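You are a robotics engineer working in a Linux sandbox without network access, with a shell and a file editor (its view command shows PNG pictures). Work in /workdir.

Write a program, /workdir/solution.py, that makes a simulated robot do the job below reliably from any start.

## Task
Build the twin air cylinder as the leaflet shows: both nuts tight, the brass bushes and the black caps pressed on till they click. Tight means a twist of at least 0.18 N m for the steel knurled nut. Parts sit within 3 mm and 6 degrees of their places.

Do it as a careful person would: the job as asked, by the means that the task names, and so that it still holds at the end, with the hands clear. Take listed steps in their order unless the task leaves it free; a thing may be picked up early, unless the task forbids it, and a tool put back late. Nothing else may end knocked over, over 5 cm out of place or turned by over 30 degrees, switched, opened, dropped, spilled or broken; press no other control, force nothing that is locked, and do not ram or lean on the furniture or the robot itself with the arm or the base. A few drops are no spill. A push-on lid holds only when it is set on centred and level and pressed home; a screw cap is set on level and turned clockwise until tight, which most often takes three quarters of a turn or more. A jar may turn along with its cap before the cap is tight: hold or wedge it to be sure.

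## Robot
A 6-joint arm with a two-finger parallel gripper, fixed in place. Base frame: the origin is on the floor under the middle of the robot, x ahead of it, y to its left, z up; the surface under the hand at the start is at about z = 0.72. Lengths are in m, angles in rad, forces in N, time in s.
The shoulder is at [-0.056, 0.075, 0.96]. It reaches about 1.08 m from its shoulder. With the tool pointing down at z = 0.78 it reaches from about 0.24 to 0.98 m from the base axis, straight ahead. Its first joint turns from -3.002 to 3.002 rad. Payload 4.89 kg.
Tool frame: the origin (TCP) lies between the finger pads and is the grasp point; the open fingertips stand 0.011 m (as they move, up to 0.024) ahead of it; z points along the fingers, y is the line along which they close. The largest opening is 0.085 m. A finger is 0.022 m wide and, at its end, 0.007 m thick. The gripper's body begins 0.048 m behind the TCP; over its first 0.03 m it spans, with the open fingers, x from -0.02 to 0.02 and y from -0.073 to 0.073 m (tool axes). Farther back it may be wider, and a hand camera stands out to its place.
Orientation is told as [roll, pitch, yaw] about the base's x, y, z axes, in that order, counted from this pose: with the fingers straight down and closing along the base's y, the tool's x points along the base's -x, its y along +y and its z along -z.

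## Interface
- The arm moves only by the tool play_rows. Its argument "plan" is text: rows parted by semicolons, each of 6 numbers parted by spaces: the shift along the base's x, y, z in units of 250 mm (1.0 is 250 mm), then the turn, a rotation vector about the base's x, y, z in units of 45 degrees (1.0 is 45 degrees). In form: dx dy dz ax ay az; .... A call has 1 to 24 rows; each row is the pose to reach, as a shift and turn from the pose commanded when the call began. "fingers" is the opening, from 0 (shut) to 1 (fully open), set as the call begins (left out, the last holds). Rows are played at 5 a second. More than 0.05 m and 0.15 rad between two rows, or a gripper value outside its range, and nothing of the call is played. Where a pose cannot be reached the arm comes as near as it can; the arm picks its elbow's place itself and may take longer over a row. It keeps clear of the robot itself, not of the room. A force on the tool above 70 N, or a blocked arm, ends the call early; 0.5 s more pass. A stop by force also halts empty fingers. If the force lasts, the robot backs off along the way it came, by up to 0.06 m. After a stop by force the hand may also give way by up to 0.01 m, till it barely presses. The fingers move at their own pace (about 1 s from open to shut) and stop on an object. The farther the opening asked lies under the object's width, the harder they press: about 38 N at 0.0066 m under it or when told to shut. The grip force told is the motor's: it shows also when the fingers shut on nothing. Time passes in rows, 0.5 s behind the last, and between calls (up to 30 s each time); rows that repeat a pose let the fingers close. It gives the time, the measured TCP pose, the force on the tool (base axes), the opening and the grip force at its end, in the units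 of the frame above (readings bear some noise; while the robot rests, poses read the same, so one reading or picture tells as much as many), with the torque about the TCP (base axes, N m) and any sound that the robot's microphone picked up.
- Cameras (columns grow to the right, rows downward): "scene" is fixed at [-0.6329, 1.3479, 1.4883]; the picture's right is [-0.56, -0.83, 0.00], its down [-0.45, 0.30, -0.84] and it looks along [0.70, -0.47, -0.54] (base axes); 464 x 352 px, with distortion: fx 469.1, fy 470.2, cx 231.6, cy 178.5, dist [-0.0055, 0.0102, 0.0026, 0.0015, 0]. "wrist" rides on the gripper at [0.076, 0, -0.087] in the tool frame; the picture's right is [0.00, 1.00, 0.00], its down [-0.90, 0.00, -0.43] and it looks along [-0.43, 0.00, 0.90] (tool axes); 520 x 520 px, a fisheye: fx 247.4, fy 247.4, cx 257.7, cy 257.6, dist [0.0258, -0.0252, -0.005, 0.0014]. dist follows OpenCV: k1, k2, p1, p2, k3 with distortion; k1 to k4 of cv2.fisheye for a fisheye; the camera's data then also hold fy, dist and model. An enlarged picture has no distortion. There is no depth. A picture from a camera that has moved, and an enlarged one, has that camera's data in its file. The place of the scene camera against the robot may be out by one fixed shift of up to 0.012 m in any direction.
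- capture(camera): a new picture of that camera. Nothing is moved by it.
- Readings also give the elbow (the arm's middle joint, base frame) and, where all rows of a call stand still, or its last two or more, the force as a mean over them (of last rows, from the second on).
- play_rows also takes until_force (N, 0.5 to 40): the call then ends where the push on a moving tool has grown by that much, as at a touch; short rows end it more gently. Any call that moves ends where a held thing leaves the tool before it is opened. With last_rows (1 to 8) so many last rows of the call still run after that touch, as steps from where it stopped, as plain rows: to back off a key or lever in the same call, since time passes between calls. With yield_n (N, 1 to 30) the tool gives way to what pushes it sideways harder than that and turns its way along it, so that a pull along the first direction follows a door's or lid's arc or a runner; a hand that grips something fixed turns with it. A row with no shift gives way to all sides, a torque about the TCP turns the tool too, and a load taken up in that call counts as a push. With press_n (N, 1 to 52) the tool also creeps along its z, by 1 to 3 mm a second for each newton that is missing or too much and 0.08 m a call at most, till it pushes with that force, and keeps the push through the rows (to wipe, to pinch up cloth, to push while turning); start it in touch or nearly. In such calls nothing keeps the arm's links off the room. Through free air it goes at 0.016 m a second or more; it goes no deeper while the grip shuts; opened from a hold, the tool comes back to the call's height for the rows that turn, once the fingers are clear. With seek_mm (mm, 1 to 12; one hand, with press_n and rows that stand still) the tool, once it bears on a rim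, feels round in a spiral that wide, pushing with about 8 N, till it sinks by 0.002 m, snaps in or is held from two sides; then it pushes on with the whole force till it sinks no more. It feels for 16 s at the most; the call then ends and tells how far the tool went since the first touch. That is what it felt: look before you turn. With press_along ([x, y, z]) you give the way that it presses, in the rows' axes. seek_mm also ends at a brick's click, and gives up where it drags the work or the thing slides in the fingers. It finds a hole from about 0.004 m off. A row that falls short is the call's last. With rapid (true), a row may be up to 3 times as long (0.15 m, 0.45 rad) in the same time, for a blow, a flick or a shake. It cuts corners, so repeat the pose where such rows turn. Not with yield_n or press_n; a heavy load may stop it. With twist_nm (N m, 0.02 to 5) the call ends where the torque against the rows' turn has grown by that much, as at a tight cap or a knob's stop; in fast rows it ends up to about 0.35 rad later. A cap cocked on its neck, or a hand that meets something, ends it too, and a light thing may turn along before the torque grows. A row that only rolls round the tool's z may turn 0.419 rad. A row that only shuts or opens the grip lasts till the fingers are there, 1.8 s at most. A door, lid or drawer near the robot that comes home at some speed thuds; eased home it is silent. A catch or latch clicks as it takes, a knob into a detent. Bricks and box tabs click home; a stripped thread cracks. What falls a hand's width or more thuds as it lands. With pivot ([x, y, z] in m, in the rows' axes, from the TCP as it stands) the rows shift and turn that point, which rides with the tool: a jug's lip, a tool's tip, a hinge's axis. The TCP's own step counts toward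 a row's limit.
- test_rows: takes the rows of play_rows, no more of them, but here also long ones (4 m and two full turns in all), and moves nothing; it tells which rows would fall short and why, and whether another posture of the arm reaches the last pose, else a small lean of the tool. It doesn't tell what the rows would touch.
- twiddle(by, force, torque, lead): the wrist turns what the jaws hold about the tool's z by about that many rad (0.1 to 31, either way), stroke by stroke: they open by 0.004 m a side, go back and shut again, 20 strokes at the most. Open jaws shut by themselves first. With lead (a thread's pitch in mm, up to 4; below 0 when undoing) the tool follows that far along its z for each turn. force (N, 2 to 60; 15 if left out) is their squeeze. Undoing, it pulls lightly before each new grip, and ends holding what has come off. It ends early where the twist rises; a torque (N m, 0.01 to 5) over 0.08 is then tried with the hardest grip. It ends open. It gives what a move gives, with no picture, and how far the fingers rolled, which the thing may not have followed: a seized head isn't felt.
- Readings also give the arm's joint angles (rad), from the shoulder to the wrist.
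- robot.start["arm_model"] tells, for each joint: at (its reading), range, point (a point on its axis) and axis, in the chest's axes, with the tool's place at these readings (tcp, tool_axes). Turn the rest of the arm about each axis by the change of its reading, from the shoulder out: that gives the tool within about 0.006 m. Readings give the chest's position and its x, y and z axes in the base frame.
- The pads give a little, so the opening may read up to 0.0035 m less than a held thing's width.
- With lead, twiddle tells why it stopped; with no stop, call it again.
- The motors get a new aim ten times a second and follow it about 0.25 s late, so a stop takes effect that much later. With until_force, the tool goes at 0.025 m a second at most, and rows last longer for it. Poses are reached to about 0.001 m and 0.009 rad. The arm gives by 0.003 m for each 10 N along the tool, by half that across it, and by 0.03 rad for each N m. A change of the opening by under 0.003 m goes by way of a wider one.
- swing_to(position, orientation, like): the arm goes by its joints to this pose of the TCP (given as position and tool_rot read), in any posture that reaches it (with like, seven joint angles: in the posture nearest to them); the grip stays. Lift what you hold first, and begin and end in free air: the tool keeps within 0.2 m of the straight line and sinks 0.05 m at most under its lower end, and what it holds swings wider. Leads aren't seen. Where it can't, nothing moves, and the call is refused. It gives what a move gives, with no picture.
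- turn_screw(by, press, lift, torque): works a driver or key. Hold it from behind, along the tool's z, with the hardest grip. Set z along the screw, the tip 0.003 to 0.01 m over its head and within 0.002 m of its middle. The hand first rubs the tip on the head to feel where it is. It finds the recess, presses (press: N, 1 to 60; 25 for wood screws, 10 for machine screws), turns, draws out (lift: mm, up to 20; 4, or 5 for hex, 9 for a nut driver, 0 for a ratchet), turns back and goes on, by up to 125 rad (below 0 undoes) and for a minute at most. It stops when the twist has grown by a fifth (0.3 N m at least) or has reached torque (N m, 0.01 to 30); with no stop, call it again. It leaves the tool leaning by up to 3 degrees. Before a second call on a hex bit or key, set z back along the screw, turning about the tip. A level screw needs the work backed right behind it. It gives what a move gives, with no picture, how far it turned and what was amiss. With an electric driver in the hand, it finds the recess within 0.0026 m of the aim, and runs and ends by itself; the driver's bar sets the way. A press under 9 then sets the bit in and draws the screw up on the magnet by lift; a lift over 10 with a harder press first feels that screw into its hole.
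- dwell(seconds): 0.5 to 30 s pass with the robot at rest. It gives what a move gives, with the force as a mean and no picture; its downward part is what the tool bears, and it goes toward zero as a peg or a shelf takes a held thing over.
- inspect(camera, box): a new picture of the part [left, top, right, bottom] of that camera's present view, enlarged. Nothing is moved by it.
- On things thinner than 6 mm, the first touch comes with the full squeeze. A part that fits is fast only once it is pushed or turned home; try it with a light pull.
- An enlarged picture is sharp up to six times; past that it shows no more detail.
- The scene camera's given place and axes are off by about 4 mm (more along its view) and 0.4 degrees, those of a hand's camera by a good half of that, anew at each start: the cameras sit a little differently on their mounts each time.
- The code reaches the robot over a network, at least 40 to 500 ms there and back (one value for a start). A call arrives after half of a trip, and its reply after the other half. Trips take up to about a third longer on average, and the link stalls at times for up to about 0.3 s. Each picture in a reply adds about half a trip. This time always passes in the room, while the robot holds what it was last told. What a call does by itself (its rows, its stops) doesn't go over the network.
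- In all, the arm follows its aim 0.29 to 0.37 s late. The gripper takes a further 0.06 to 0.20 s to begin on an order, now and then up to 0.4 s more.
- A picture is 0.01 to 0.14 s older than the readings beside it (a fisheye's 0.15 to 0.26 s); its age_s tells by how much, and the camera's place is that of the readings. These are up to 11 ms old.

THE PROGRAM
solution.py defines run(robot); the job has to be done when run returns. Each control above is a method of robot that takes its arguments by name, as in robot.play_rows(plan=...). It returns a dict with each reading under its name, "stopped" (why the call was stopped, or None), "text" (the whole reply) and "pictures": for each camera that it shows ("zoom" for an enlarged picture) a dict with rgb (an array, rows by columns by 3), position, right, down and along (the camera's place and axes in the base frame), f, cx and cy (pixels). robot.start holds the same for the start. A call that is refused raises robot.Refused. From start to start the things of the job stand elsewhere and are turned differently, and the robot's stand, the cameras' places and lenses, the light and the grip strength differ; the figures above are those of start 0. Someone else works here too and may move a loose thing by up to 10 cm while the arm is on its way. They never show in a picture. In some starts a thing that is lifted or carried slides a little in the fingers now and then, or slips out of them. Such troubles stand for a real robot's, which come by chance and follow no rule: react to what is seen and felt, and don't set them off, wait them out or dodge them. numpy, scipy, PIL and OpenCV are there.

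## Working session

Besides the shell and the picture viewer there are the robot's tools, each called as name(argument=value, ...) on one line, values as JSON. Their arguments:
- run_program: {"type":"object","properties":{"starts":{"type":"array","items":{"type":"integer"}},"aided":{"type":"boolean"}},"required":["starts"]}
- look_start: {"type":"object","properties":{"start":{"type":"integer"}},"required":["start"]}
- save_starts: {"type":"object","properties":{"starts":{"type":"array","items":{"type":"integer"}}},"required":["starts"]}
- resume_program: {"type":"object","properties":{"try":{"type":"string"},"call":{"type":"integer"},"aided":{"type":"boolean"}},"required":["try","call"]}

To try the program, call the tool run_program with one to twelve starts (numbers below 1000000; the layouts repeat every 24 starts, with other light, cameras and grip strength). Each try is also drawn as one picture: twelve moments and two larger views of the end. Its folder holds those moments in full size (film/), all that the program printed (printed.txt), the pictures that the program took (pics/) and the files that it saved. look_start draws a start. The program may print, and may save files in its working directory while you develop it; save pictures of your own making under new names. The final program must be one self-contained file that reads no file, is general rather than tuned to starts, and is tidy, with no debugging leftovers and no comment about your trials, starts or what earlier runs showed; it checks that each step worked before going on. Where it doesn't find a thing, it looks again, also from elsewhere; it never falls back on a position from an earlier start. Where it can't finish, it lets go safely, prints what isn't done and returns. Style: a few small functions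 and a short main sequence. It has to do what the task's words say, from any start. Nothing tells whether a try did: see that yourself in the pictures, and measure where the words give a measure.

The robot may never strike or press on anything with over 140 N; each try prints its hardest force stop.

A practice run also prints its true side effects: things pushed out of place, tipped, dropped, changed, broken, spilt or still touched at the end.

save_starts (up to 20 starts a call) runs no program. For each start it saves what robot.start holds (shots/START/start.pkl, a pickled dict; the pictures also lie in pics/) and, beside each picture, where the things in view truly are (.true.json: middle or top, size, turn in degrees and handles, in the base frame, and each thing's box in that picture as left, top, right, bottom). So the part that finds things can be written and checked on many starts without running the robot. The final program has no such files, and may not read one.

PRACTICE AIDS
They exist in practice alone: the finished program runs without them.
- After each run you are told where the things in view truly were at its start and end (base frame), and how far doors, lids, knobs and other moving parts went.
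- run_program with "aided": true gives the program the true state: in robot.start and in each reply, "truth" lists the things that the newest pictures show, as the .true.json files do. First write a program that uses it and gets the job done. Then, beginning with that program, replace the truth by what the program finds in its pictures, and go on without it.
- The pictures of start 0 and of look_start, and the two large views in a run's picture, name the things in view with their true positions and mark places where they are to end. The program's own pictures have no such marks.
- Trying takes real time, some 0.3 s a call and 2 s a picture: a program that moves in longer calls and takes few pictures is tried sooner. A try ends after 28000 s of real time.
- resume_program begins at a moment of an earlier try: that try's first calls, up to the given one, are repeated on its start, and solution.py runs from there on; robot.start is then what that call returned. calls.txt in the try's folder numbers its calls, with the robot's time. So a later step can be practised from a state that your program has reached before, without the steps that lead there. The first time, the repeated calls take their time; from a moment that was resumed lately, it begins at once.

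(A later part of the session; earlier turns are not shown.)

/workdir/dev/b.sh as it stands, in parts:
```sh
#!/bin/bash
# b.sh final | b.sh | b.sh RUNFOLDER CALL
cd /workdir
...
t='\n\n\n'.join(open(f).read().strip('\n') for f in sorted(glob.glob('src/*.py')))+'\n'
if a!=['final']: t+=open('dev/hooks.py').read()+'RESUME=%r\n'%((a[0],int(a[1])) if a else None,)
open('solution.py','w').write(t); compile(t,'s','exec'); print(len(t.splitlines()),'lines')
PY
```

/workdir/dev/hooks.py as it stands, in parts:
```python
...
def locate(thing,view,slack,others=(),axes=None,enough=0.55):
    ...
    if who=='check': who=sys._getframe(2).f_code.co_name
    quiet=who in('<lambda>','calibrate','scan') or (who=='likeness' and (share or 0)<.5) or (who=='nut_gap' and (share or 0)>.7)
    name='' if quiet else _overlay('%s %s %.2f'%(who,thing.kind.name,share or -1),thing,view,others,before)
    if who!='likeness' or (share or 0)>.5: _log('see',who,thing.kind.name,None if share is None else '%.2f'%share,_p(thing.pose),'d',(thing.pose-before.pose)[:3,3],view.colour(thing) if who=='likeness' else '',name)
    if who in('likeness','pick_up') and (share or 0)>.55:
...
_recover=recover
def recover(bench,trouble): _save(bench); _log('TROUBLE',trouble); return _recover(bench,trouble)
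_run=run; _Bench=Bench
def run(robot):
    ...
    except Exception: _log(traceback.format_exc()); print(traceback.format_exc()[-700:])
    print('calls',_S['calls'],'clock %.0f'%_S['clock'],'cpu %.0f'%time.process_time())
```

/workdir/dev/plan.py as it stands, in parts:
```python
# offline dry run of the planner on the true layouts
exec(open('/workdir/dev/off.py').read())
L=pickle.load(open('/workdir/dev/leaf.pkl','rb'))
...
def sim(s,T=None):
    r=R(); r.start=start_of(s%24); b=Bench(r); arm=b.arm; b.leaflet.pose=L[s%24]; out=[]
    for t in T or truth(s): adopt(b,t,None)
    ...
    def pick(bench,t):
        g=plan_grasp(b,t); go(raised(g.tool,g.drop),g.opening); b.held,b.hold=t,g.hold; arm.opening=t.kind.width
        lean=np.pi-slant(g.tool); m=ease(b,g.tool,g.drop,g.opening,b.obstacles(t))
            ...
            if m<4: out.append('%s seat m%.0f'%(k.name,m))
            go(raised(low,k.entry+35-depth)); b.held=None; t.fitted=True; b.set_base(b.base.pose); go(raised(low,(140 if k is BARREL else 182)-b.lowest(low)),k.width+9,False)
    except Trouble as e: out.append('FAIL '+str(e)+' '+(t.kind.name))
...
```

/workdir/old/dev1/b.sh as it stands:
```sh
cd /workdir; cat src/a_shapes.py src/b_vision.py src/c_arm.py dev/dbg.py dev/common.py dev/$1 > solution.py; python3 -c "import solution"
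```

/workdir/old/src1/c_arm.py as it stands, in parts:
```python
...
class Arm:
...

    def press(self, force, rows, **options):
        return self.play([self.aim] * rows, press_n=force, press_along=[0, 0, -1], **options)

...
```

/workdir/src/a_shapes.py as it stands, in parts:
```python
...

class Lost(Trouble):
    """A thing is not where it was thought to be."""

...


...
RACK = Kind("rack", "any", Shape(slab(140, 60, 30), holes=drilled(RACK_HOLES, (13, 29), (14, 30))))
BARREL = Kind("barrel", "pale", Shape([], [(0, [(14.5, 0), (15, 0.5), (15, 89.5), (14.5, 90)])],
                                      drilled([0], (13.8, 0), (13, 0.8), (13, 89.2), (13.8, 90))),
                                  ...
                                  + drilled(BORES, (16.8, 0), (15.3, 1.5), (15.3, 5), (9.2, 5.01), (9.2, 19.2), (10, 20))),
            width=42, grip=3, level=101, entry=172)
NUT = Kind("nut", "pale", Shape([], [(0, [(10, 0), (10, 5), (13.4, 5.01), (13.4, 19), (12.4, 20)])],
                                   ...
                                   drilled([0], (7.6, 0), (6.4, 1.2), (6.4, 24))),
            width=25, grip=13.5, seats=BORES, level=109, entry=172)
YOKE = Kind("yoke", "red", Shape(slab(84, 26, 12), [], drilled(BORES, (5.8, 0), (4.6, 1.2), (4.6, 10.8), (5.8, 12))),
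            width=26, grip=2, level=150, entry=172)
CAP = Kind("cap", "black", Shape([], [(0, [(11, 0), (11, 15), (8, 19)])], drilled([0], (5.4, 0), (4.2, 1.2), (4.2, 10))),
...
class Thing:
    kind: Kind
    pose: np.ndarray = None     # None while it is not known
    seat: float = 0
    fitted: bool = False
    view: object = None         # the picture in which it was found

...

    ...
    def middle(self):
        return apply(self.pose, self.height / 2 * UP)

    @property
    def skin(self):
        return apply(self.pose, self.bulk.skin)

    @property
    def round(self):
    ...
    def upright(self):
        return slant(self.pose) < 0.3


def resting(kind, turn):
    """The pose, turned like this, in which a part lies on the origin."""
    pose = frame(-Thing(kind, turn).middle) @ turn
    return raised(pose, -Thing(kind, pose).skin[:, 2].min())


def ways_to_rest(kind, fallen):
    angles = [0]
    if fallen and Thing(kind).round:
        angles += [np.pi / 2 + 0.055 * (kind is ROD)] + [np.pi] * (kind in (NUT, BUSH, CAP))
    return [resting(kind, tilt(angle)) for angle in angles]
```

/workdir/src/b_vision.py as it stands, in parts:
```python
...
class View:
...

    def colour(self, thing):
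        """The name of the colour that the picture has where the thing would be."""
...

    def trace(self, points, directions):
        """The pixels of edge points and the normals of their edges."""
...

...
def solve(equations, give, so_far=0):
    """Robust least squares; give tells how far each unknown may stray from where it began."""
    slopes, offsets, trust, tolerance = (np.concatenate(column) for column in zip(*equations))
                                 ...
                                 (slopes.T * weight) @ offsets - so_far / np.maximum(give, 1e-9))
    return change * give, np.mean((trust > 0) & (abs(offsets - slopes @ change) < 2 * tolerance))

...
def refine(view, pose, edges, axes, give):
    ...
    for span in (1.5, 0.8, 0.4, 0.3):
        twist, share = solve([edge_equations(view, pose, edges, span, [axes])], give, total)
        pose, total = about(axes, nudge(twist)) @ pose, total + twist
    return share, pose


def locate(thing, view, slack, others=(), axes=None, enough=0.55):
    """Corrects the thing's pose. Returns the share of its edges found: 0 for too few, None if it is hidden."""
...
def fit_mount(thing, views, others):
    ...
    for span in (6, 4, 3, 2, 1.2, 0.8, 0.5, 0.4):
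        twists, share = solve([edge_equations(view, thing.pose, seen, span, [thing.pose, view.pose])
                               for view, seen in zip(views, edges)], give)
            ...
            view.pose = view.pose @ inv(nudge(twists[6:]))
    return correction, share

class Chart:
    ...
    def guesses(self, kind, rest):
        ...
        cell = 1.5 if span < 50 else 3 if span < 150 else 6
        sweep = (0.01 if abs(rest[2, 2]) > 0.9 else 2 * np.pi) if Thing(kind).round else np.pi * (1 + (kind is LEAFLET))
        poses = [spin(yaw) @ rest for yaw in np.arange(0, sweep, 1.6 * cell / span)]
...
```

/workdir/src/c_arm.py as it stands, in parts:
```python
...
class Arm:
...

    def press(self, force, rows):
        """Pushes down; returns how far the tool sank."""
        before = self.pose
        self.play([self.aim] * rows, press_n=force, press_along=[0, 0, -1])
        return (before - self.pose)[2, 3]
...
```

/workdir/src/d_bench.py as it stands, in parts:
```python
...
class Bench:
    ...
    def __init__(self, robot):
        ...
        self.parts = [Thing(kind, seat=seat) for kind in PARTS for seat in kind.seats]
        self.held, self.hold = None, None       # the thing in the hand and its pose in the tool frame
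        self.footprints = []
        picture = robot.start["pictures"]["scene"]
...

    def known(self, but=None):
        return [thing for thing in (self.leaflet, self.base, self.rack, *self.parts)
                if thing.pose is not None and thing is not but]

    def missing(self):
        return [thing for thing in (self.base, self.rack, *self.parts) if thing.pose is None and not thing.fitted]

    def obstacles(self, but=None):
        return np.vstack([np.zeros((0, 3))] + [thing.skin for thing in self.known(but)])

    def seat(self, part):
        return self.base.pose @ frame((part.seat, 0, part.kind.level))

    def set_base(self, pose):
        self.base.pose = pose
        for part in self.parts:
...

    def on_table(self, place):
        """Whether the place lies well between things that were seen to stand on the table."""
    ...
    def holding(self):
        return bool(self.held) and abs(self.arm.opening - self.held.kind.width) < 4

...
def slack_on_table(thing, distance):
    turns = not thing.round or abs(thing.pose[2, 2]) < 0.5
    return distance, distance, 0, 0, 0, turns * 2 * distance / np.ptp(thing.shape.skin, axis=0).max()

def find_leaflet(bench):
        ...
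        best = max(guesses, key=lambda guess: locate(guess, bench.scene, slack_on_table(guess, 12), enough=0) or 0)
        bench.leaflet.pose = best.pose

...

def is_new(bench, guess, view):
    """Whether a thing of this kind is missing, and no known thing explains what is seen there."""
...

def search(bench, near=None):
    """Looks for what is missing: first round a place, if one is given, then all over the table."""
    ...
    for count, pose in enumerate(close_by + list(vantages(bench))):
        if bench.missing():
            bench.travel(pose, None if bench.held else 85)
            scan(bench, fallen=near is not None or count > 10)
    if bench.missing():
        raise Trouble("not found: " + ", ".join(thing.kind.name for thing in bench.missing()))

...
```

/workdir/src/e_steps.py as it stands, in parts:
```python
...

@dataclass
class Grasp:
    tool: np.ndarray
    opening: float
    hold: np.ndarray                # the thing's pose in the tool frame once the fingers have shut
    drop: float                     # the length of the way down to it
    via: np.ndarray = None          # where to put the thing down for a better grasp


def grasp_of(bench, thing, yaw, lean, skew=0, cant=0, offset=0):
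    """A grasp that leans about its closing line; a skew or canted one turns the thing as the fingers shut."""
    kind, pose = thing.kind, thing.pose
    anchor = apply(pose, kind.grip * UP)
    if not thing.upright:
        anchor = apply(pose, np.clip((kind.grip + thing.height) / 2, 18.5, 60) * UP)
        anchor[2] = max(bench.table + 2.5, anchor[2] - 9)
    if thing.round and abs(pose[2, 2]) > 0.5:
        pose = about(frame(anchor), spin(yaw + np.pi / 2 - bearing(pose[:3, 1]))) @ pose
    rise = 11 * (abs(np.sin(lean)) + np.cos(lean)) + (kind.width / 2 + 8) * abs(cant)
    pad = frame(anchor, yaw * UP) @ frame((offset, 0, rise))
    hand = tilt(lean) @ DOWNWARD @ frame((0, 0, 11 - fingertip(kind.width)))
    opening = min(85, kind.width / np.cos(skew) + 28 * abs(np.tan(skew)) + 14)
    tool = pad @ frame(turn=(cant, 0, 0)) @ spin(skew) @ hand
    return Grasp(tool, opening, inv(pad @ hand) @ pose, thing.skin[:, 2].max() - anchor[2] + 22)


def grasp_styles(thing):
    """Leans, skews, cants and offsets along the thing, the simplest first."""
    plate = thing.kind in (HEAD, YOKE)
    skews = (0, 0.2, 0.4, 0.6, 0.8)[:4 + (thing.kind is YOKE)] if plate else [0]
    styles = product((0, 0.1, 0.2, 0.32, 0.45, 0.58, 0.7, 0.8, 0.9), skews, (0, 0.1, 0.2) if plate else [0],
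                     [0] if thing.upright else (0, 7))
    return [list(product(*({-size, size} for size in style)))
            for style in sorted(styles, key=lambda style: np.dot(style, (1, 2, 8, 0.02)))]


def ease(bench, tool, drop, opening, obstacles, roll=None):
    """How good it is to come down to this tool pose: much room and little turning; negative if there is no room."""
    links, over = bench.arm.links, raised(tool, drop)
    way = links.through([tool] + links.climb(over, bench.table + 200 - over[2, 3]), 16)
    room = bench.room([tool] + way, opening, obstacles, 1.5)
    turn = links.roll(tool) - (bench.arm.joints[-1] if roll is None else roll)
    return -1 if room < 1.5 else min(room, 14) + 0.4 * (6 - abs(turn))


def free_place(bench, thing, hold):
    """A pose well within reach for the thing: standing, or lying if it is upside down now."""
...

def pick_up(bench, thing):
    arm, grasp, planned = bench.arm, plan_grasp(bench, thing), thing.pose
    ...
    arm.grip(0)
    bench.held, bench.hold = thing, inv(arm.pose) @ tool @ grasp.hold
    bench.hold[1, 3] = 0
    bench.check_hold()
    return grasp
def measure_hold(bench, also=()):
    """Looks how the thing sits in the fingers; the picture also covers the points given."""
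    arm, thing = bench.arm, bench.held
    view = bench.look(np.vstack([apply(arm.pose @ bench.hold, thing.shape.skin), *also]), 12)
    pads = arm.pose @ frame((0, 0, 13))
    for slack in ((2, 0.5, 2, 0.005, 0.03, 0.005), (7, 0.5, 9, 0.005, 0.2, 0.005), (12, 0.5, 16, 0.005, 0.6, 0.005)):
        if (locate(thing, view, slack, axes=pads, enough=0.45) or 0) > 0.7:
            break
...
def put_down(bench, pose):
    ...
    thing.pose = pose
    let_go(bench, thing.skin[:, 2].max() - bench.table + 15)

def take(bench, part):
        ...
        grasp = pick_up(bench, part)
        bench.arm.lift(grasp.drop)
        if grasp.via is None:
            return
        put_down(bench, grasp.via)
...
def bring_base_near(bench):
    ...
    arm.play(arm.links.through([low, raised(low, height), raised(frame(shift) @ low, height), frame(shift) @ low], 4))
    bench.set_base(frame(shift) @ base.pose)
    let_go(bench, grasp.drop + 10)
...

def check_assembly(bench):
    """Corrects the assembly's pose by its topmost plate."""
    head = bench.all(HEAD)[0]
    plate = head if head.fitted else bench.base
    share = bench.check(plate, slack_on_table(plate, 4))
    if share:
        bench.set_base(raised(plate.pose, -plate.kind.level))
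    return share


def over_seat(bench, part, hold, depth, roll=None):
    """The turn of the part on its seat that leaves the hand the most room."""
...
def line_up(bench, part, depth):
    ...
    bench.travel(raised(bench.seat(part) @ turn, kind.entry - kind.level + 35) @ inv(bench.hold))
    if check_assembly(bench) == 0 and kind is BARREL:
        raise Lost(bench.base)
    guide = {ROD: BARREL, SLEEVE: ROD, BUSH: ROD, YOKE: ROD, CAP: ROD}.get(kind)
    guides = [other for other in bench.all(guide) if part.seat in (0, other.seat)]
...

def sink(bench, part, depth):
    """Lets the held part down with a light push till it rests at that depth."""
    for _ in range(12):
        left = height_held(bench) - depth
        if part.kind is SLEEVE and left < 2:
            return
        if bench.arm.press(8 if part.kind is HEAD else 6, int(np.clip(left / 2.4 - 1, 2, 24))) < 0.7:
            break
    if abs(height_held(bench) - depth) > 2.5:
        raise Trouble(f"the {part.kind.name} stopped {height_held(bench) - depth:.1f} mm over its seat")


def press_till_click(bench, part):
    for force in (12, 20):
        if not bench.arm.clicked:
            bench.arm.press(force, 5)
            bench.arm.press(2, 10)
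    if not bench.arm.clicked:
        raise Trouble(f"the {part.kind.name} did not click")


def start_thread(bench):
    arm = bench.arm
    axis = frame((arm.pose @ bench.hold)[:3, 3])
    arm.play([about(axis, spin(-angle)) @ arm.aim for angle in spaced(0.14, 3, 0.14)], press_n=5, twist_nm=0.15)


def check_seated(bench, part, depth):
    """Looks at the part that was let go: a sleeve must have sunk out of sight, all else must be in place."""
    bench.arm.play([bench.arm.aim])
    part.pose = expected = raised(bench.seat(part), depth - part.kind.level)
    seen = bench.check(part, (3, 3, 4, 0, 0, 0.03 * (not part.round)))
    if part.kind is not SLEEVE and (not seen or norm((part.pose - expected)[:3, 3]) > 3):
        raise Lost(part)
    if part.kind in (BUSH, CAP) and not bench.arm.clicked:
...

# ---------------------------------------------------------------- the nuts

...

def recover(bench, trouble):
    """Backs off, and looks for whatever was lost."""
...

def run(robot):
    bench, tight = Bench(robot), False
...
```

View /tmp/m.png

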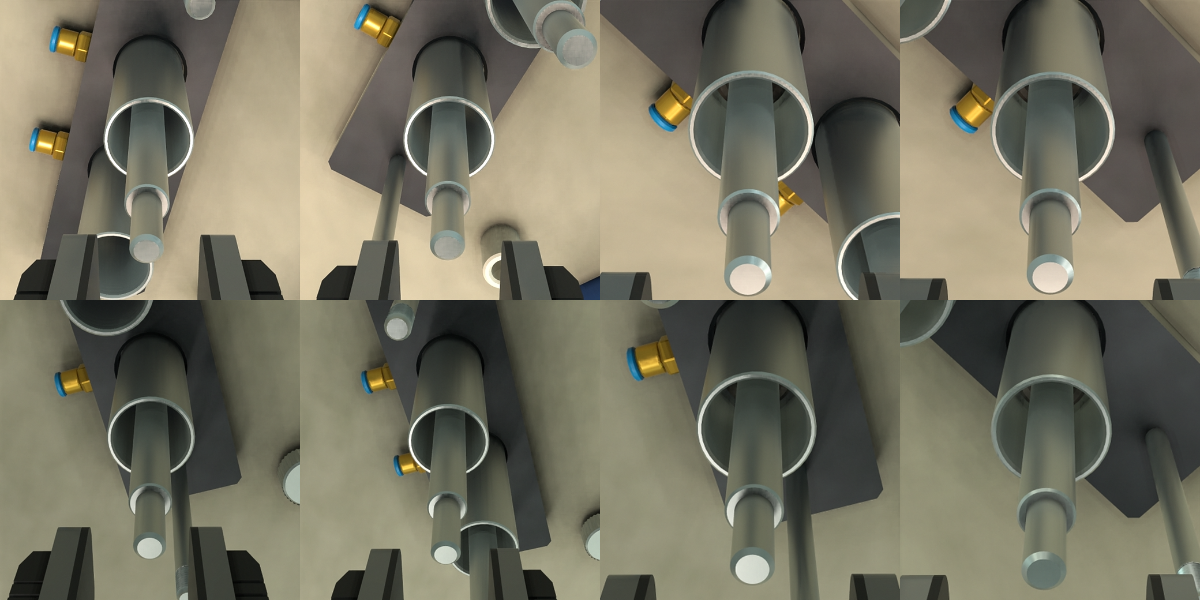

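```bash
cd /workdir && cp -r src old/src2 && python3 - <<'EOF'
def edit(p,*pairs):
    p='/workdir/'+p; t=open(p).read()
    for pr in pairs:
        if len(pr)==2:
            assert t.count(pr[0])==1,(p,pr[0],t.count(pr[0])); t=t.replace(*pr)
        else:
            a=t.index(pr[0]); b=t.index(pr[1],a) if pr[1] else len(t); t=t[:a]+pr[2]+t[b:]
    open(p,'w').write(t)
import inspect
open('/workdir/dev/ed.py','w').write('''def edit(p,*pairs):
    p='/workdir/'+p; t=open(p).read()
    for pr in pairs:
        if len(pr)==2:
            assert t.count(pr[0])==1,(p,pr[0],t.count(pr[0])); t=t.replace(*pr)
        else:
            a=t.index(pr[0]); b=t.index(pr[1],a) if pr[1] else len(t); t=t[:a]+pr[2]+t[b:]
    open(p,'w').write(t)
''')
edit('src/a_shapes.py',
('''    pose: np.ndarray = None     # None while it is not known
    seat: float = 0
''','''    pose: np.ndarray = None
    seat: float = 0
    known: bool = False         # whether the pose can be relied on
'''),
('Kind("barrel", "pale", Shape([], [(0, [(14.5, 0), (15, 0.5), (15, 89.5), (14.5, 90)])],','Kind("barrel", "grey", Shape([], [(0, [(14.5, 0), (15, 0.5), (15, 89.5), (14.5, 90)])],'),
('width=25, grip=13.5','width=25, grip=15.5'),('width=26, grip=2,','width=26, grip=3,'),('width=42, grip=3,','width=42, grip=4,'),
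('''        return apply(self.pose, self.height / 2 * UP)
''','''        return apply(self.pose, self.height / 2 * UP)

    @property
    def heights(self):
        """Those of its lowest and highest points."""
        return self.skin[:, 2].min(), self.skin[:, 2].max()
'''),
('''        return slant(self.pose) < 0.3
''','''        return slant(self.pose) < 0.3

    @property
    def same_all_round(self):
        return self.round and abs(self.pose[2, 2]) > 0.9
'''),
('def ways_to_rest',None,'''def ways_to_rest(kind, fallen):
    turns = [np.eye(4)]
    if fallen and kind in PARTS:
        turns.append(tilt(np.pi / 2 + 0.055 * (kind is ROD)) if Thing(kind).round else frame(turn=(np.pi / 2, 0, 0)))
        turns += [tilt(np.pi)] * (kind in (HEAD, NUT, BUSH, CAP))
    return [resting(kind, turn) for turn in turns]
'''),
('return raised(pose, -Thing(kind, pose).skin[:, 2].min())','return raised(pose, -Thing(kind, pose).heights[0])'))
edit('src/b_vision.py',
('    def colour(self','    def trace','''    def has_colour(self, thing):
        """Whether the picture has the thing's colour where the thing would be."""
        points = thing.shape.skin
        points = points[points[:, 2] > 0.5 * thing.height] * (0.8, 0.8, 1)
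        red, green, blue = sample(self.rgb, self.project(apply(thing.pose, points))[None])[0].T + 4
        grey = (blue > 0.7 * red) & (blue < 1.5 * red)
        dark = green < 0.58 * np.percentile(self.rgb[::8, ::8, 1], 75)
        tests = {"any": True, "red": red > 1.7 * green, "blue": blue > 1.6 * red, "brass": blue < 0.68 * red,
                 "grey": grey, "black": grey & dark, "pale": grey & ~dark}
        return np.mean(tests[thing.kind.colour]) > 0.45

'''),
('''    """Robust least squares; give tells how far each unknown may stray from where it began."""''',
 '''    """Robust least squares, with the equations that it meets; give tells how far each unknown may stray."""'''),
('change * give, np.mean((trust > 0) & (abs(offsets - slopes @ change) < 2 * tolerance))','change * give, (trust > 0) & (abs(offsets - slopes @ change) < 2 * tolerance)'),
('''        twist, share = solve([edge_equations(view, pose, edges, span, [axes])], give, total)
        pose, total = about(axes, nudge(twist)) @ pose, total + twist
    return share, pose
''','''        twist, found = solve([edge_equations(view, pose, edges, span, [axes])], give, total)
        pose, total = about(axes, nudge(twist)) @ pose, total + twist
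    points = apply(pose, edges[0])
    patches = np.round(view.project(points) / view.scale(points.mean(0)) / 4) @ (1, 1j)
    return (found.mean() + len(set(patches[found])) / len(set(patches))) / 2, pose
'''),
('others=(), axes=None, enough=0.55):','others=(), axes=None, enough=0.58):'),
('twists, share = solve(','twists, found = solve('),('return correction, share','return correction, found.mean()'),
('''sweep = (0.01 if abs(rest[2, 2]) > 0.9 else 2 * np.pi) if Thing(kind).round else np.pi * (1 + (kind is LEAFLET))''',
 '''sweep = 0.01 if Thing(kind, rest).same_all_round else np.pi if abs(rest[2, 2]) > 0.9 else 2 * np.pi'''))
edit('src/c_arm.py',
('''    def press(self, force, rows):''','''    def press(self, force, rows, **options):'''),
('press_along=[0, 0, -1])','press_along=[0, 0, -1], **options)'))
edit('src/d_bench.py',
('''        self.held, self.hold = None, None       # the thing in the hand and its pose in the tool frame
''','''        self.held = self.hold = self.width = None       # the thing in the hand, its pose there and its width
'''),
('    def known(self','    def obstacles','''    def known(self, but=None):
        return [thing for thing in (self.leaflet, self.base, self.rack, *self.parts) if thing.known and thing is not but]

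    def loose(self):
        return [thing for thing in (self.base, self.rack, *self.parts) if not thing.fitted and thing is not self.held]

    def missing(self):
        return [thing for thing in self.loose() if not thing.known]

    def face(self, thing):
        """What the thing is seen by: the base is hidden once the head is on."""
        head = self.all(HEAD)[0]
        return head if thing is self.base and head.fitted else thing

'''),
('    def set_base','    def on_table','''    def on_guide(self, part):
        return part.known and part.upright and apart(part.pose, self.seat(part)) < 6

    def put(self, thing, pose, known=True):
        """Notes where the thing is; what is fitted goes with the base."""
        thing.pose, thing.known = pose, known
        for part in self.parts:
            if part.fitted:
                part.pose, part.known = self.seat(part), self.base.known

'''),
('abs(self.arm.opening - self.held.kind.width) < 4','abs(self.arm.opening - self.width) < 4'),
('''    turns = not thing.round or abs(thing.pose[2, 2]) < 0.5
    return distance, distance, 0, 0, 0, turns * 2 * distance / np.ptp(thing.shape.skin, axis=0).max()''',
'''    turn = 0 if thing.same_all_round else 2 * distance / np.ptp(thing.shape.skin, axis=0).max()
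    return distance, distance, 0, 0, 0, turn'''),
('bench.leaflet.pose = best.pose','bench.put(bench.leaflet, best.pose)'),
('def is_new','def search','''def wanted_as(bench, guess):
    """The missing thing that the guess may be."""
    return next((thing for thing in bench.missing() if bench.face(thing).kind is guess.kind), None)


def is_new(bench, guess, view):
    """Whether a thing of this kind is missing, and no known thing explains what is seen there."""
    eye, (foot, top) = view.pose[:3, 3], guess.heights
    crown = np.r_[guess.middle[:2], top - 3]
    behind = eye + (crown - eye) * (eye[2] - foot - 1) / (eye[2] - crown[2]) + ring(0, 7, 0, 6)[0]
    return wanted_as(bench, guess) and not any(
        (thing.shape.gap(apply(inv(thing.pose), [crown, guess.middle, *guess.skin])) < -4).any()
        or thing.shape.hides(apply(inv(thing.pose), behind), apply(inv(thing.pose), eye)).mean() > 0.4
        for thing in bench.known())


def likeness(bench, guess, view):
    share = locate(guess, view, slack_on_table(guess, 6), bench.known(), enough=0.66 if guess.round else 0.56)
    plain = share and len(view.edges(guess, bench.known())[0]) > 0.75 * len(view.edges(guess)[0])
    return share if plain and view.shows(guess.skin).all() and view.has_colour(guess) else 0


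def adopt(bench, guess, view):
    thing = wanted_as(bench, guess)
    pose = guess.pose if thing.kind is guess.kind else raised(guess.pose, -guess.kind.level)
    if thing is bench.base and thing.pose is not None and pose[:3, 0] @ thing.pose[:3, 0] < 0:
        pose = pose @ spin(np.pi)
    bench.put(thing, pose)
    thing.view = view
    bench.footprints.append(thing.skin)


def guesses_in(bench, wide, fallen):
    """Where the missing things may be, the plates and the likeliest first."""
    table = Chart(wide, np.r_[wide.pose[:2, 3], bench.table], 408)
    tops = {top: Chart(wide, apply(top.pose, top.shape.corners[-1] * UP), 168)
            for top in bench.known() if fallen and top.kind in (BASE, RACK, HEAD)}
    found = []
    for kind, height in {(face.kind, face.kind.level * face.fitted) for face in map(bench.face, bench.missing())}:
        for rest in ways_to_rest(kind, fallen and not height) if fallen or kind is not ROD else []:
            found += table.guesses(kind, raised(rest, height))
            found += [(score, guess) for top, chart in tops.items() for score, guess in chart.guesses(kind, rest)
                      if kind in PARTS and top.shape.gap(apply(inv(top.pose), guess.middle) * (1, 1, 0)) < 1]
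    found.sort(key=lambda pair: pair[1].round - pair[0])
    return [guess for _, guess in found if wide.has_colour(guess)]


def review(bench, wide):
    """Corrects the leaflet's pose, and forgets the loose things that are seen not to be in their places."""
    if bench.leaflet.known and wide.shows(bench.leaflet.skin).mean() > 0.3:
        locate(bench.leaflet, wide, (36, 36, 0, 0, 0, 0.04))
    for thing in bench.loose():
        face = bench.face(thing)
        if thing.known and apart(thing.pose, wide.pose) < 250 and wide.shows(face.skin).all():
            if locate(Thing(face.kind, face.pose), wide, slack_on_table(face, 12), bench.known(face), enough=0.4) == 0:
                bench.put(thing, thing.pose, known=False)


def scan(bench, fallen):
    """Takes a wide picture, then a close one of each place where a missing thing may be."""
    wide = bench.look()
    review(bench, wide)
    guesses = guesses_in(bench, wide, fallen)
    while guesses:
        first = guesses.pop(0)
        if is_new(bench, first, wide):
            view = bench.look(first.skin)
            batch = [first] + [guess for guess in guesses if (first.round or guess.kind is first.kind)
                               and view.shows(guess.skin).all() and is_new(bench, guess, wide)]
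            shares = {guess: likeness(bench, guess, view) for guess in batch}
            for guess in sorted(batch, key=shares.get, reverse=True):
                if shares[guess] and is_new(bench, guess, view):
                    adopt(bench, guess, view)
            guesses = [guess for guess in guesses if guess not in batch]
    scan_rack(bench, wide)


def scan_rack(bench, wide):
    for hole in RACK_HOLES if bench.rack.known else ():
        guess = Thing(ROD, bench.rack.pose @ frame((hole, 0, 5)))
        taken = any(rod.known and apart(rod.pose, guess.pose) < 20 for rod in bench.all(ROD))
        if wanted_as(bench, guess) and not taken and wide.shows(guess.skin).all():
            view = bench.look(guess.skin)
            if locate(guess, view, (3, 3, 0, 0, 0, 0), bench.known(), enough=0.5):
                adopt(bench, guess, view)


'''),
('''        if bench.missing():
            bench.travel(pose''','''        if bench.missing() or not (count or bench.held):
            bench.travel(pose'''))
edit('src/e_steps.py',
('@dataclass\nclass Grasp','def ease','''@dataclass
class Grasp:
    tool: np.ndarray
    width: float
    opening: float
    hold: np.ndarray                # the thing's pose in the tool frame once the fingers have shut
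    drop: float                     # the length of the way down to it
    via: np.ndarray = None          # where to put the thing down for a better grasp


def anchor_of(thing):
    """The point that the lowest corners of the fingers are to have between them."""
    if thing.upright:
        return apply(thing.pose, thing.kind.grip * UP)
    x, y, z = apply(thing.pose, np.clip((thing.kind.grip + thing.height) / 2, 19, 60) * UP) if thing.round else thing.middle
    return np.array([x, y, max(thing.heights[0] + 3, z - 12)])


def closing_lines(thing):
    """The hand's headings in which it can take the thing, each with the thing's width."""
    if thing.same_all_round:
        return [(yaw, thing.kind.width) for yaw in ALL_ROUND]
    widths = {0: BASE.width} if thing.kind is BASE else {1: thing.kind.width, 2: thing.height}
    return [(bearing(thing.pose[:3, axis]) + side, width) for axis, width in widths.items()
            for side in (-np.pi / 2, np.pi / 2) if abs(thing.pose[2, axis]) < 0.7 and width < 60]


def grasp_of(thing, yaw, width, lean, skew, cant, offset):
    """A grasp that leans about its closing line; a skew or canted one turns the thing as the fingers shut."""
    anchor, pose = anchor_of(thing), thing.pose
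    if thing.same_all_round:
        pose = about(frame(anchor), spin(yaw + np.pi / 2 - bearing(pose[:3, 1]))) @ pose
    rise = 11 * (abs(np.sin(lean)) + np.cos(lean)) + (width / 2 + 8) * abs(cant)
    pad = frame(anchor, yaw * UP) @ frame((offset, 0, rise))
    hand = tilt(lean) @ DOWNWARD @ frame((0, 0, 11 - fingertip(width)))
    opening = min(85, width / np.cos(skew) + 28 * abs(np.tan(skew)) + 14)
    return Grasp(pad @ frame(turn=(cant, 0, 0)) @ spin(skew) @ hand, width, opening, inv(pad @ hand) @ pose,
                 thing.heights[1] - anchor[2] + 22)


def grasp_styles(thing):
    """Leans, skews, cants and offsets across the fingers, the simplest first."""
    plate = thing.kind in (HEAD, YOKE)
    skews = (0, 0.2, 0.4, 0.6, 0.8)[:4 + (thing.kind is YOKE) if plate else 1 if abs(thing.pose[2, 2]) > 0.9 else 3]
    styles = product((0, 0.1, 0.2, 0.32, 0.45, 0.58, 0.7, 0.8, 0.9), skews, (0, 0.1, 0.2) if plate else [0],
                     (0, 7.5) if thing.round else [0])
    return [list(product(*({-size, size} for size in style)))
            for style in sorted(styles, key=lambda style: np.dot(style, (1, 2, 8, 0.03)))]


'''),
('def free_place','def pick_up','''def free_spots(bench, thing):
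    """Places on the table that are roomy, near the thing and well within reach."""
    obstacles, links = bench.obstacles(thing), bench.arm.links
    spots = [spot for spot in lattice(np.r_[bench.centre[:2], bench.table], 600, 30).reshape(-1, 3)
             if bench.on_table(spot) and links.solve(frame(spot + 100 * UP) @ DOWNWARD)[0] > 60]
    wanted = 70 + np.ptp(thing.skin[:, :2], axis=0).max() / 2
    return sorted(spots, key=lambda spot: norm(spot - thing.middle) / 8 - min(wanted, norm((obstacles - spot)[:, :2], axis=1).min()))[:8]


def free_place(bench, spots, kind, hold, tilts):
    """A pose at one of the spots and with one of the tilts in which the hand can leave the thing."""
    obstacles = np.vstack([thing.skin for thing in bench.known(bench.held)])
    for spot, rest in product(spots, [resting(kind, tilt(angle)) for angle in tilts]):
        poses = [frame(spot, yaw * UP) @ rest for yaw in ALL_ROUND if slant(rest @ inv(hold)) > 2.1]
        merits = [ease(bench, pose @ inv(hold), 60, kind.width + 14, obstacles)
                  if kind.shape.gap(apply(inv(pose), obstacles)).min() > 8 else -1 for pose in poses]
        if max(merits, default=0) > 8:
            return poses[np.argmax(merits)]
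    return None


def possible_grasps(bench, thing):
    """The grasps that there is room for, the best first, each with whether the thing can be used so."""
    obstacles = np.vstack([bench.obstacles(thing), thing.skin[norm(thing.skin - anchor_of(thing), axis=1) > 55]])
    for styles in grasp_styles(thing):
        grasps = [grasp_of(thing, *closing, *style) for closing in closing_lines(thing) for style in styles]
        merits = np.array([ease(bench, grasp.tool, grasp.drop, grasp.opening, obstacles) for grasp in grasps])
        plain = abs(styles[0][0]) <= 0.35 * (thing.kind in (ROD, BASE)) and not any(styles[0][1:])
        for index in np.argsort(-merits)[:min(8, np.count_nonzero(merits > 0))]:
            yield grasps[index], plain and thing.upright


def plan_grasp(bench, thing):
    """A grasp for fitting; else one to stand the thing up, or to turn it halfway there; else one to get it out."""
    spots = free_spots(bench, thing)
    one_turn = slant(thing.pose) < 2.3 and abs(thing.pose[2, 1]) < 0.7
    for tilts in ([0] if one_turn else [-np.pi / 2, np.pi / 2], [np.pi / 2, -np.pi / 2, np.pi]):
        for grasp, usable in possible_grasps(bench, thing):
            if usable or bench.on_guide(thing):
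                return grasp
            grasp.via = free_place(bench, spots, thing.kind, grasp.hold, tilts)
            if grasp.via is not None:
                return grasp
    raise Trouble(f"the {thing.kind.name} cannot be grasped where it is")


'''),
('''    bench.held, bench.hold = thing, inv(arm.pose) @ tool @ grasp.hold
    bench.hold[1, 3] = 0
''','''    bench.held, bench.hold, bench.width = thing, inv(arm.pose) @ tool @ grasp.hold, grasp.width
    bench.hold[1, 3] = grasp.hold[1, 3]
'''),
('enough=0.45) or 0) > 0.7:','enough=0.5) or 0) > 0.78:'),
('''    arm, thing = bench.arm, bench.held
    arm.grip(thing.kind.width + 9)
    bench.held = None
    arm.lift(max(5, height - bench.lowest(arm.aim)))
''','''    arm = bench.arm
    arm.grip(bench.width + 9)
    bench.held = None
    arm.lift(max(5, height - bench.lowest(arm.aim)))
'''),
('thing.skin[:, 2].max() - bench.table + 15','thing.heights[1] - bench.table + 15'),
('''        bench.arm.lift(grasp.drop)
''','''        bench.arm.lift(grasp.drop)
        bench.check_hold()
'''),
('bench.set_base(frame(shift) @ base.pose)','bench.put(base, frame(shift) @ base.pose)'),
('def check_assembly','def over_seat','''def check_assembly(bench):
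    """Corrects the assembly's pose by its topmost plate."""
    plate = bench.face(bench.base)
    if locate(plate, bench.look(plate.skin, 14), slack_on_table(plate, 5), bench.known(), enough=0.45) == 0:
        raise Lost(bench.base)
    bench.put(bench.base, raised(plate.pose, -plate.kind.level))


'''),
('''    if check_assembly(bench) == 0 and kind is BARREL:
        raise Lost(bench.base)
''','''    check_assembly(bench)
'''),
('SLEEVE: ROD, BUSH: ROD,','SLEEVE: ROD,'),
('def sink','def start_thread','''def sink(bench, part, depth):
    """Lets the held part down with a light push till it rests at that depth; where it sticks, it feels round."""
    arm, seeks = bench.arm, 2
    for _ in range(20):
        left = height_held(bench) - depth
        if part.kind is SLEEVE and left < 2:
            return
        if arm.press(8 if part.kind is HEAD else 6, int(np.clip(left / 2.4 - 1, 2, 24))) < 0.7:
            if arm.clicked or height_held(bench) - depth < 2.5:
                return
            if not seeks:
                break
            arm.press(8, 2, seek_mm=2)
            seeks -= 1
    raise Trouble(f"the {part.kind.name} stopped {height_held(bench) - depth:.1f} mm over its seat")


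def press_till_click(bench, part):
    """Pushes harder, also with a higher grip in case the fingertips bear on something."""
    arm = bench.arm
    for force, higher in ((12, 0), (20, 2.5)):
        if not arm.clicked:
            if higher:
                arm.grip(bench.width + 5)
                arm.lift(higher)
                arm.grip(0)
                bench.hold[2, 3] += higher
            arm.press(force, 5)
            arm.press(2, 10)
    if not arm.clicked:
        raise Trouble(f"the {part.kind.name} did not click")


'''),
('def check_seated','# ---------------------------------------------------------------- the nuts','''def look_on_guide(bench, part):
    """Looks for the part on its seat and over it, and notes where it is; returns its height over the seat."""
    arm, kind, seat = bench.arm, part.kind, bench.seat(part)
    if kind is SLEEVE or apart(arm.pose, seat) > 15:
        steep = (frame(np.r_[seat[:2, 3], bench.table + 215], yaw * UP) @ DOWNWARD @ frame((-35, 0, 0)) for yaw in ALL_ROUND)
        bench.travel(max(steep, key=lambda tool: ease(bench, tool, 0, 40, bench.obstacles(part))))
    arm.play([arm.aim])
    guesses = [Thing(kind, raised(seat, height)) for height in spaced(0, kind.entry - kind.level, 7)]
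    view = bench.look(np.vstack([guesses[0].skin, guesses[-1].skin]), 14)
    shares = [locate(guess, view, (2, 2, 4, 0, 0, 0.03 * (not part.round)), bench.known(part)) or 0 for guess in guesses]
    bench.put(part, guesses[np.argmax(shares)].pose, known=max(shares) > 0)
    return (part.pose - seat)[2, 3] if part.known else np.inf


def fit(bench, part):
    arm, kind = bench.arm, part.kind
    depth = {SLEEVE: SLEEVE_RELEASE, NUT: THREAD_START}.get(kind, kind.level)
    if bench.held or not bench.on_guide(part):
        if not bench.held:
            take(bench, part)
        arm.clicked = False
        line_up(bench, part, depth)
    elif part.pose[2, 3] > bench.table + depth + 2 or kind in (BUSH, CAP) and not arm.clicked:
        pick_up(bench, part)
    if bench.held:
        sink(bench, part, depth)
        if kind in (BUSH, CAP):
            press_till_click(bench, part)
        if kind is NUT:
            start_thread(bench)
        let_go(bench, 140 if kind is BARREL else 182)
        if look_on_guide(bench, part) > (10 if kind is NUT else 6 if kind is SLEEVE else 2):
            raise Lost(part)
        if kind in (BUSH, CAP) and not arm.clicked:
            raise Trouble(f"the {kind.name} came loose again")
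    if kind is NUT:
        run_down(bench, part)
    part.fitted, arm.clicked = True, False
    bench.put(part, bench.seat(part))


'''),
('def recover','def run(','''def rise(bench, height):
    """Opens an empty hand a little and takes the hand straight up."""
    arm = bench.arm
    if not bench.held:
        arm.grip(arm.opening + 6)
    arm.play(arm.links.through(arm.links.climb(arm.pose, max(5, height - bench.lowest(arm.pose))), 11))


def set_aside(bench):
    """Puts down what the hand holds."""
    thing = bench.held
    thing.pose = bench.arm.pose @ bench.hold
    place = free_place(bench, free_spots(bench, thing), thing.kind, bench.hold, (0, np.pi / 2, -np.pi / 2, np.pi))
    if place is None:
        raise Trouble(f"there is no place to put the {thing.kind.name} down")
    put_down(bench, place)


def recover(bench, trouble, afresh):
    """Backs off, and looks for whatever was lost."""
    lost = getattr(trouble, "thing", None)
    if bench.held and not bench.holding():
        lost, bench.held = bench.held, None
        lost.pose = bench.arm.pose @ bench.hold
    if lost:
        lost = bench.base if lost.fitted else lost
        bench.put(lost, lost.pose, known=False)
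    rise(bench, 187)
    if lost in bench.parts and apart(lost.pose, bench.seat(lost)) < 60:
        look_on_guide(bench, lost)
    search(bench, lost.middle if lost else bench.arm.pose[:3, 3])
    if bench.held and afresh:
        set_aside(bench)


def persist(bench, step, *arguments):
    """Does the step, and recovers and tries again if it goes wrong."""
    trouble = None
    for failures in range(12):
        try:
            if trouble:
                print(f"Trying again: {trouble}")
                recover(bench, trouble, afresh=failures % 2 == 0)
            return step(bench, *arguments)
        except NotFound:
            raise
        except (Trouble, bench.arm.robot.Refused) as latest:
            trouble = latest
    raise trouble


def withdraw(bench):
    """Puts down what the hand still holds and takes the hand clear."""
    if bench.holding():
        rise(bench, 187)
        set_aside(bench)
    bench.held = None
    rise(bench, 240)


'''))
edit('src/a_shapes.py',('''class Lost(Trouble):''','''class NotFound(Trouble):
    """A thing is nowhere to be seen."""


class Lost(Trouble):'''))
edit('src/d_bench.py',('raise Trouble("not found: "','raise NotFound("not found: "'))
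edit('dev/hooks.py',("view.colour(thing) if who","view.has_colour(thing) if who"),(" check_seated "," look_on_guide set_aside "),
("quiet=who in('<lambda>','calibrate','scan')","if who=='<listcomp>': who=sys._getframe(2).f_code.co_name\n    if (who=='look_on_guide' and (share or 0)<.45) or (who=='review' and (share or 1)>.55):\n        if share is not None and share<enough: thing.pose=before.pose; return 0\n        return share\n    quiet=who in('<lambda>','calibrate','review')"),
("_run=run; _Bench=Bench","""_travel=Bench.travel; _RNG=np.random.default_rng(int(time.time()*1e3)%2**31)
def _dropping(self,goal,opening=None):
    t=self.held
    if STRESS and t and t.kind is not BASE and not getattr(t,'dropped',0) and _RNG.random()<STRESS:
        t.dropped=1; rows=[p for leg in self.way(goal,self.arm.opening) for p in self.arm.links.through(leg)+leg[-1:]]
        k=_RNG.integers(0,len(rows)); self.arm.play(rows[:k]); _log('DROP',t.kind.name,k,len(rows),'h%.0f'%self.lowest(self.arm.pose))
        self.arm.play(rows[k:k+6],self.width+6); raise Trouble('dropped '+t.kind.name)
    return _travel(self,goal,opening)
Bench.travel=_dropping
_print=print
def print(*a,**k):
    if 'file' in k or not str(a[0]).startswith('Trying'): _print(*a,**k)
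_run=run; _Bench=Bench"""),
("print('calls',","print('troubles',_S.get('tr',0),'calls',"),
("def recover(bench,trouble): _save(bench); _log('TROUBLE',trouble); return _recover(bench,trouble)","def recover(bench,trouble,**k): _save(bench); _S['tr']=_S.get('tr',0)+1; _log('TROUBLE',trouble); return _recover(bench,trouble,**k)"))
edit('dev/b.sh',("if a else None,)","if a else None,)+'STRESS=%s\\n'%__import__('os').environ.get('STRESS',0)"))
edit('dev/plan.py',("b.leaflet.pose=L[s%24]","b.put(b.leaflet,L[s%24])"),("b.set_base(b.base.pose)","b.put(b.base,b.base.pose)"),("b.held,b.hold=t,g.hold;","b.held,b.hold,b.width=t,g.hold,g.width;"))
EOF
(python3 dev/plan.py 0 2 4 14 > /tmp/a.txt 2>&1 &  python3 dev/plan.py 17 20 21 22 > /tmp/b.txt 2>&1; wait); cat /tmp/a.txt /tmp/b.txt
cat > dev/fall.py <<'EOF'
# planner dry run with fallen parts at random places
__name__='x'
exec(open('/workdir/dev/plan.py').read())
for s in map(int,sys.argv[1:]):
    rng=np.random.default_rng(s); T=truth(s); note=[]
    for t in T:
        if t.kind in PARTS and rng.random()<.5:
            for _ in range(100):
                W=ways_to_rest(t.kind,True); i=rng.integers(1,len(W)); p=frame(np.r_[t.pose[:2,3]+rng.uniform(-70,70,2),720],rng.uniform(0,7)*UP)@W[i]
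                if norm(p[:2,3]-(60,0))<900 and all(t.shape.gap(apply(inv(p),u.skin)).min()>3 for u in T+[Thing(LEAFLET,L[s%24])] if u is not t): t.pose=p; note.append(t.kind.name[-6:]+str(i)); break
    t0=time.time(); o=sim(s,T); print(s,'%.0fs'%(time.time()-t0),note,'\n   ','; '.join(o).replace(' skew0.0','').replace('lean',''),flush=True)
EOF
(timeout 500 python3 dev/fall.py 6 16 > /tmp/a.txt 2>&1 &  timeout 500 python3 dev/fall.py 19 23 > /tmp/b.txt 2>&1; wait); cat /tmp/a.txt /tmp/b.txt
```

```text
0 21s BASE moved 25; yoke r930 lean0.32d skew0.0 off0 m6; cap r904 lean0.10d skew0.0 off0 m16
2 19s bush r717 lean0.10u skew0.0 off0 m7
4 23s BASE moved 42; nut r954 lean0.20d skew0.0 off0 m16; cap r924 lean0.10d skew0.0 off0 m16
14 26s barrel r913 lean0.10d skew0.0 off0 m16; head r1014 lean0.70u skew0.2 off1 m16; yoke r1004 lean0.70d skew0.6 off0 m16
17 47s head r1049 lean0.86u skew0.6 off1 m16; bush r970 lean0.32d skew0.0 off0 m16; cap r1054 lean0.70d skew0.0 off1 m16
20 29s BASE moved 90; nut r1025 lean0.58d skew0.0 off0 m16; way2; yoke r747 lean0.20u skew0.0 off0 m4; way2; cap r662 lean0.10d skew0.0 off0 m9
21 19s head r933 lean0.20d skew0.0 off0 m16; cap r567 lean0.20d skew0.0 off0 m7
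22 25s on rod r901 lean0.10d skew0.0 off0 m16; head r949 lean0.32d skew0.4 off0 m16; nut r865 lean0.20u skew0.0 off0 m9; cap r965 lean0.20u skew0.0 off0 m16
Still running in the background as job /tmp/bash_jobs.1000/083f325c70f3 (pid 3694).
```

```bash
cd /workdir && kill -- -$(cat /tmp/bash_jobs.1000/083f325c70f3/pid); pkill -f dev/fall.py; cat /tmp/a.txt /tmp/b.txt; cat > dev/fall1.py <<'EOF'
# one fallen part alone in the open: the chain of grasps
__name__='x'
exec(open('/workdir/dev/plan.py').read())
for k in PARTS:
  for i,rest in list(enumerate(ways_to_rest(k,True)))[1:]:
    r=R(); r.start=start_of(6); b=Bench(r); b.put(b.leaflet,L[6]); b.put(b.base,frame((500,0,720))); b.footprints=[t.skin for t in truth(6)]
    t=b.all(k)[0]; b.put(t,frame((650,200,720),float(sys.argv[1])*UP)@rest); t0=time.time(); o=[]
    try:
        for _ in range(4):
            g=plan_grasp(b,t); o.append('w%d lean%.2f'%(g.width,np.pi-slant(g.tool)))
            if g.via is None: break
            o[-1]+='->%.2f slant%.1f'%(np.pi-slant(g.via@inv(g.hold)),slant(g.via)); t.pose=g.via
    except Trouble as e: o.append(str(e))
    print(k.name,i,'%.0fs'%(time.time()-t0),o,flush=True)
EOF
timeout 300 python3 dev/fall1.py 1
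```

```text
19 10s ['head1', 'sleeve1', 'on rod1', 'sleeve1', 'bush2', 'cap1', 'nut1', 'bush1'] 
    FAIL the piston rod cannot be grasped where it is piston rod
23 105s ['barrel1', 'on rod1', 'cap1', 'bush2', 'cap2'] 
    barrel r813 0.00d off22 m7; barrel r751 0.58u off15 m16; way2; on rod r596 0.00d off18 m4; way2; on rod r553 0.58d off17 m6; bush r785 0.58d off8 m16; bush r749 0.58d off8 m16; cap r540 0.58d off10 m16; cap r759 0.58d off8 m16; cap r727 0.58d off10 m16
barrel 1 2s ['w30 lean0.58->0.99 slant0.0', 'w30 lean0.00']
piston rod 1 2s ['w12 lean0.70->0.93 slant0.0', 'w12 lean0.00']
sleeve 1 3s ['w22 lean0.58->0.99 slant0.0', 'w22 lean0.00']
head 1 74s ['w20 lean0.58->0.99 slant1.6', 'w42 lean0.58->0.58 slant1.6', 'w42 lean0.58->0.58 slant1.6', 'w42 lean0.58->0.58 slant1.6']
head 2 67s ['w42 lean0.58->0.99 slant1.6', 'w42 lean0.58->0.58 slant1.6', 'w42 lean0.58->0.58 slant1.6', 'w42 lean0.58->0.58 slant1.6']
nut 1 3s ['w28 lean0.58->0.99 slant0.0', 'w28 lean0.00']
nut 2 21s ['w28 lean0.58->0.99 slant1.6', 'w28 lean0.58->0.99 slant0.0', 'w28 lean0.00']
bush 1 3s ['w25 lean0.58->0.99 slant0.0', 'w25 lean0.00']
bush 2 21s ['w25 lean0.58->0.99 slant1.6', 'w25 lean0.58->0.99 slant0.0', 'w25 lean0.00']bash: kill: (-3694) - No such process
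```

```bash
cd /workdir && python3 - <<'EOF'
exec(open('/workdir/dev/ed.py').read())
edit('src/e_steps.py',
('def anchor_of','def closing_lines','''def anchor_of(thing):
    """The point that the lowest corners of the fingers are to have between them."""
    if thing.upright:
        return apply(thing.pose, thing.kind.grip * UP)
    x, y, z = apply(thing.pose, np.clip((thing.kind.grip + thing.height) / 2, 19, 60) * UP)
    return np.array([x, y, max(thing.heights[0] + 3, z - 13)])


'''),
('''    anchor, pose = anchor_of(thing), thing.pose
''','''    anchor, pose, closing = anchor_of(thing), thing.pose, spin(yaw)[:3, 1]
    anchor += closing * ((thing.middle - anchor) @ closing)
'''),
('''    styles = product((0, 0.1, 0.2, 0.32, 0.45, 0.58, 0.7, 0.8, 0.9), skews, (0, 0.1, 0.2) if plate else [0],
                     (0, 7.5) if thing.round else [0])
''','''    offsets = [offset for offset in (0, 8, 20, 45) if offset < (0.12 if plate else 0.45) * thing.length]
    styles = product((0, 0.1, 0.2, 0.32, 0.45, 0.58, 0.7, 0.8, 0.9), skews, (0, 0.1, 0.2) if plate else [0], offsets)
'''),
('(1, 2, 8, 0.03)','(1, 2, 8, 0.06 if plate else 0.03)'),
('def free_place','def pick_up','''def rests_for(kind, hold, tilts):
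    """The resting poses, with these tilts, that a hand can give a thing that it holds so."""
    return [resting(kind, tilt(angle)) for angle in tilts if slant(tilt(angle) @ inv(hold)) > 2.24]


def free_place(bench, thing, spots, hold, tilts):
    """A pose at one of the spots and with one of the tilts in which the hand can leave the thing."""
    obstacles = bench.obstacles(thing)
    for spot, rest in product(spots, rests_for(thing.kind, hold, tilts)):
        poses = [frame(spot, yaw * UP) @ rest for yaw in ALL_ROUND]
        merits = [ease(bench, pose @ inv(hold), 60, thing.kind.width + 14, obstacles)
                  if thing.shape.gap(apply(inv(pose), obstacles)).min() > 20 else -1 for pose in poses]
        if max(merits) > 8:
            return poses[np.argmax(merits)]
    return None


def plan_grasp(bench, thing):
    """A grasp for fitting; else one to stand the thing up, or to turn it halfway there; else one to get it out."""
    obstacles = np.vstack([bench.obstacles(thing), thing.skin[norm(thing.skin - anchor_of(thing), axis=1) > 55]])
    spots, lines = free_spots(bench, thing), closing_lines(thing)
    righting = [0] if slant(thing.pose) < 2.3 and abs(thing.pose[2, 1]) < 0.7 else [-np.pi / 2, np.pi / 2]
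    for tilts, styles in product((righting, (np.pi / 2, -np.pi / 2, np.pi)), grasp_styles(thing)):
        lean, *misfits = np.abs(styles[0])
        usable = thing.upright and lean <= 0.35 * (thing.kind in (ROD, BASE)) and not any(misfits)
        grasps = [grasp_of(thing, *closing, *style) for closing in lines for style in styles]
        grasps = [grasp for grasp in grasps if rests_for(thing.kind, grasp.hold, tilts)]
        merits = np.array([ease(bench, grasp.tool, grasp.drop, grasp.opening, obstacles) for grasp in grasps])
        for index in np.argsort(-merits)[:min(8, np.count_nonzero(merits > 0))]:
            grasp = grasps[index]
            grasp.via = None if usable else free_place(bench, thing, spots, grasp.hold, tilts)
            if usable or grasp.via is not None:
                return grasp
    raise Trouble(f"the {thing.kind.name} cannot be grasped where it is")


'''),
('free_place(bench, free_spots(bench, thing), thing.kind, bench.hold,','free_place(bench, thing, free_spots(bench, thing), bench.hold,'),
('''    links, over = bench.arm.links, raised(tool, drop)
    way = links.through([tool] + links.climb(over, bench.table + 200 - over[2, 3]), 16)
    room = bench.room([tool] + way, opening, obstacles, 1.5)
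''','''    links, over = bench.arm.links, raised(tool, drop)
    room = bench.room([tool], opening, obstacles)
    if room >= 1.5:
        way = links.through([tool] + links.climb(over, bench.table + 200 - over[2, 3]), 16)
        room = min(room, bench.room(way, opening, obstacles, 1.5))
'''))
edit('src/a_shapes.py',('''    @property
    def middle(self):''','''    @property
    def length(self):
        return np.ptp(self.shape.skin, axis=0).max()

    @property
    def middle(self):'''))
edit('src/d_bench.py',('2 * distance / np.ptp(thing.shape.skin, axis=0).max()','2 * distance / thing.length'))
EOF
timeout 280 python3 dev/fall1.py 1; STRESS=0.6 dev/b.sh
```

```text
barrel 1 1s ['w30 lean0.70->0.87 slant0.0', 'w30 lean0.00']
piston rod 1 1s ['w12 lean0.80->0.83 slant0.0', 'w12 lean0.00']
sleeve 1 1s ['w22 lean0.70->0.87 slant0.0', 'w22 lean0.00']
head 1 1s ['w20 lean0.70->0.87 slant1.6', 'w42 lean0.70->0.87 slant0.0', 'w42 lean0.00']
head 2 1s ['w42 lean0.70->0.87 slant1.6', 'w42 lean0.70->0.87 slant0.0', 'w42 lean0.00']
nut 1 1s ['w28 lean0.70->0.87 slant0.0', 'w28 lean0.00']
nut 2 6s ['w28 lean0.70->0.87 slant1.6', 'w28 lean0.70->0.87 slant0.0', 'w28 lean0.00']
bush 1 1s ['w25 lean0.70->0.87 slant0.0', 'w25 lean0.00']
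bush 2 6s ['w25 lean0.70->0.87 slant1.6', 'w25 lean0.70->0.87 slant0.0', 'w25 lean0.00']
yoke 1 1s ['w12 lean0.70->0.87 slant1.6', 'w26 lean0.70->0.87 slant0.0', 'w26 lean0.00']
cap 1 1s ['w22 lean0.70->0.87 slant0.0', 'w22 lean0.00']
cap 2 6s ['w22 lean0.70->0.87 slant1.6', 'w22 lean0.70->0.87 slant0.0', 'w22 lean0.00']
1565 lines
```

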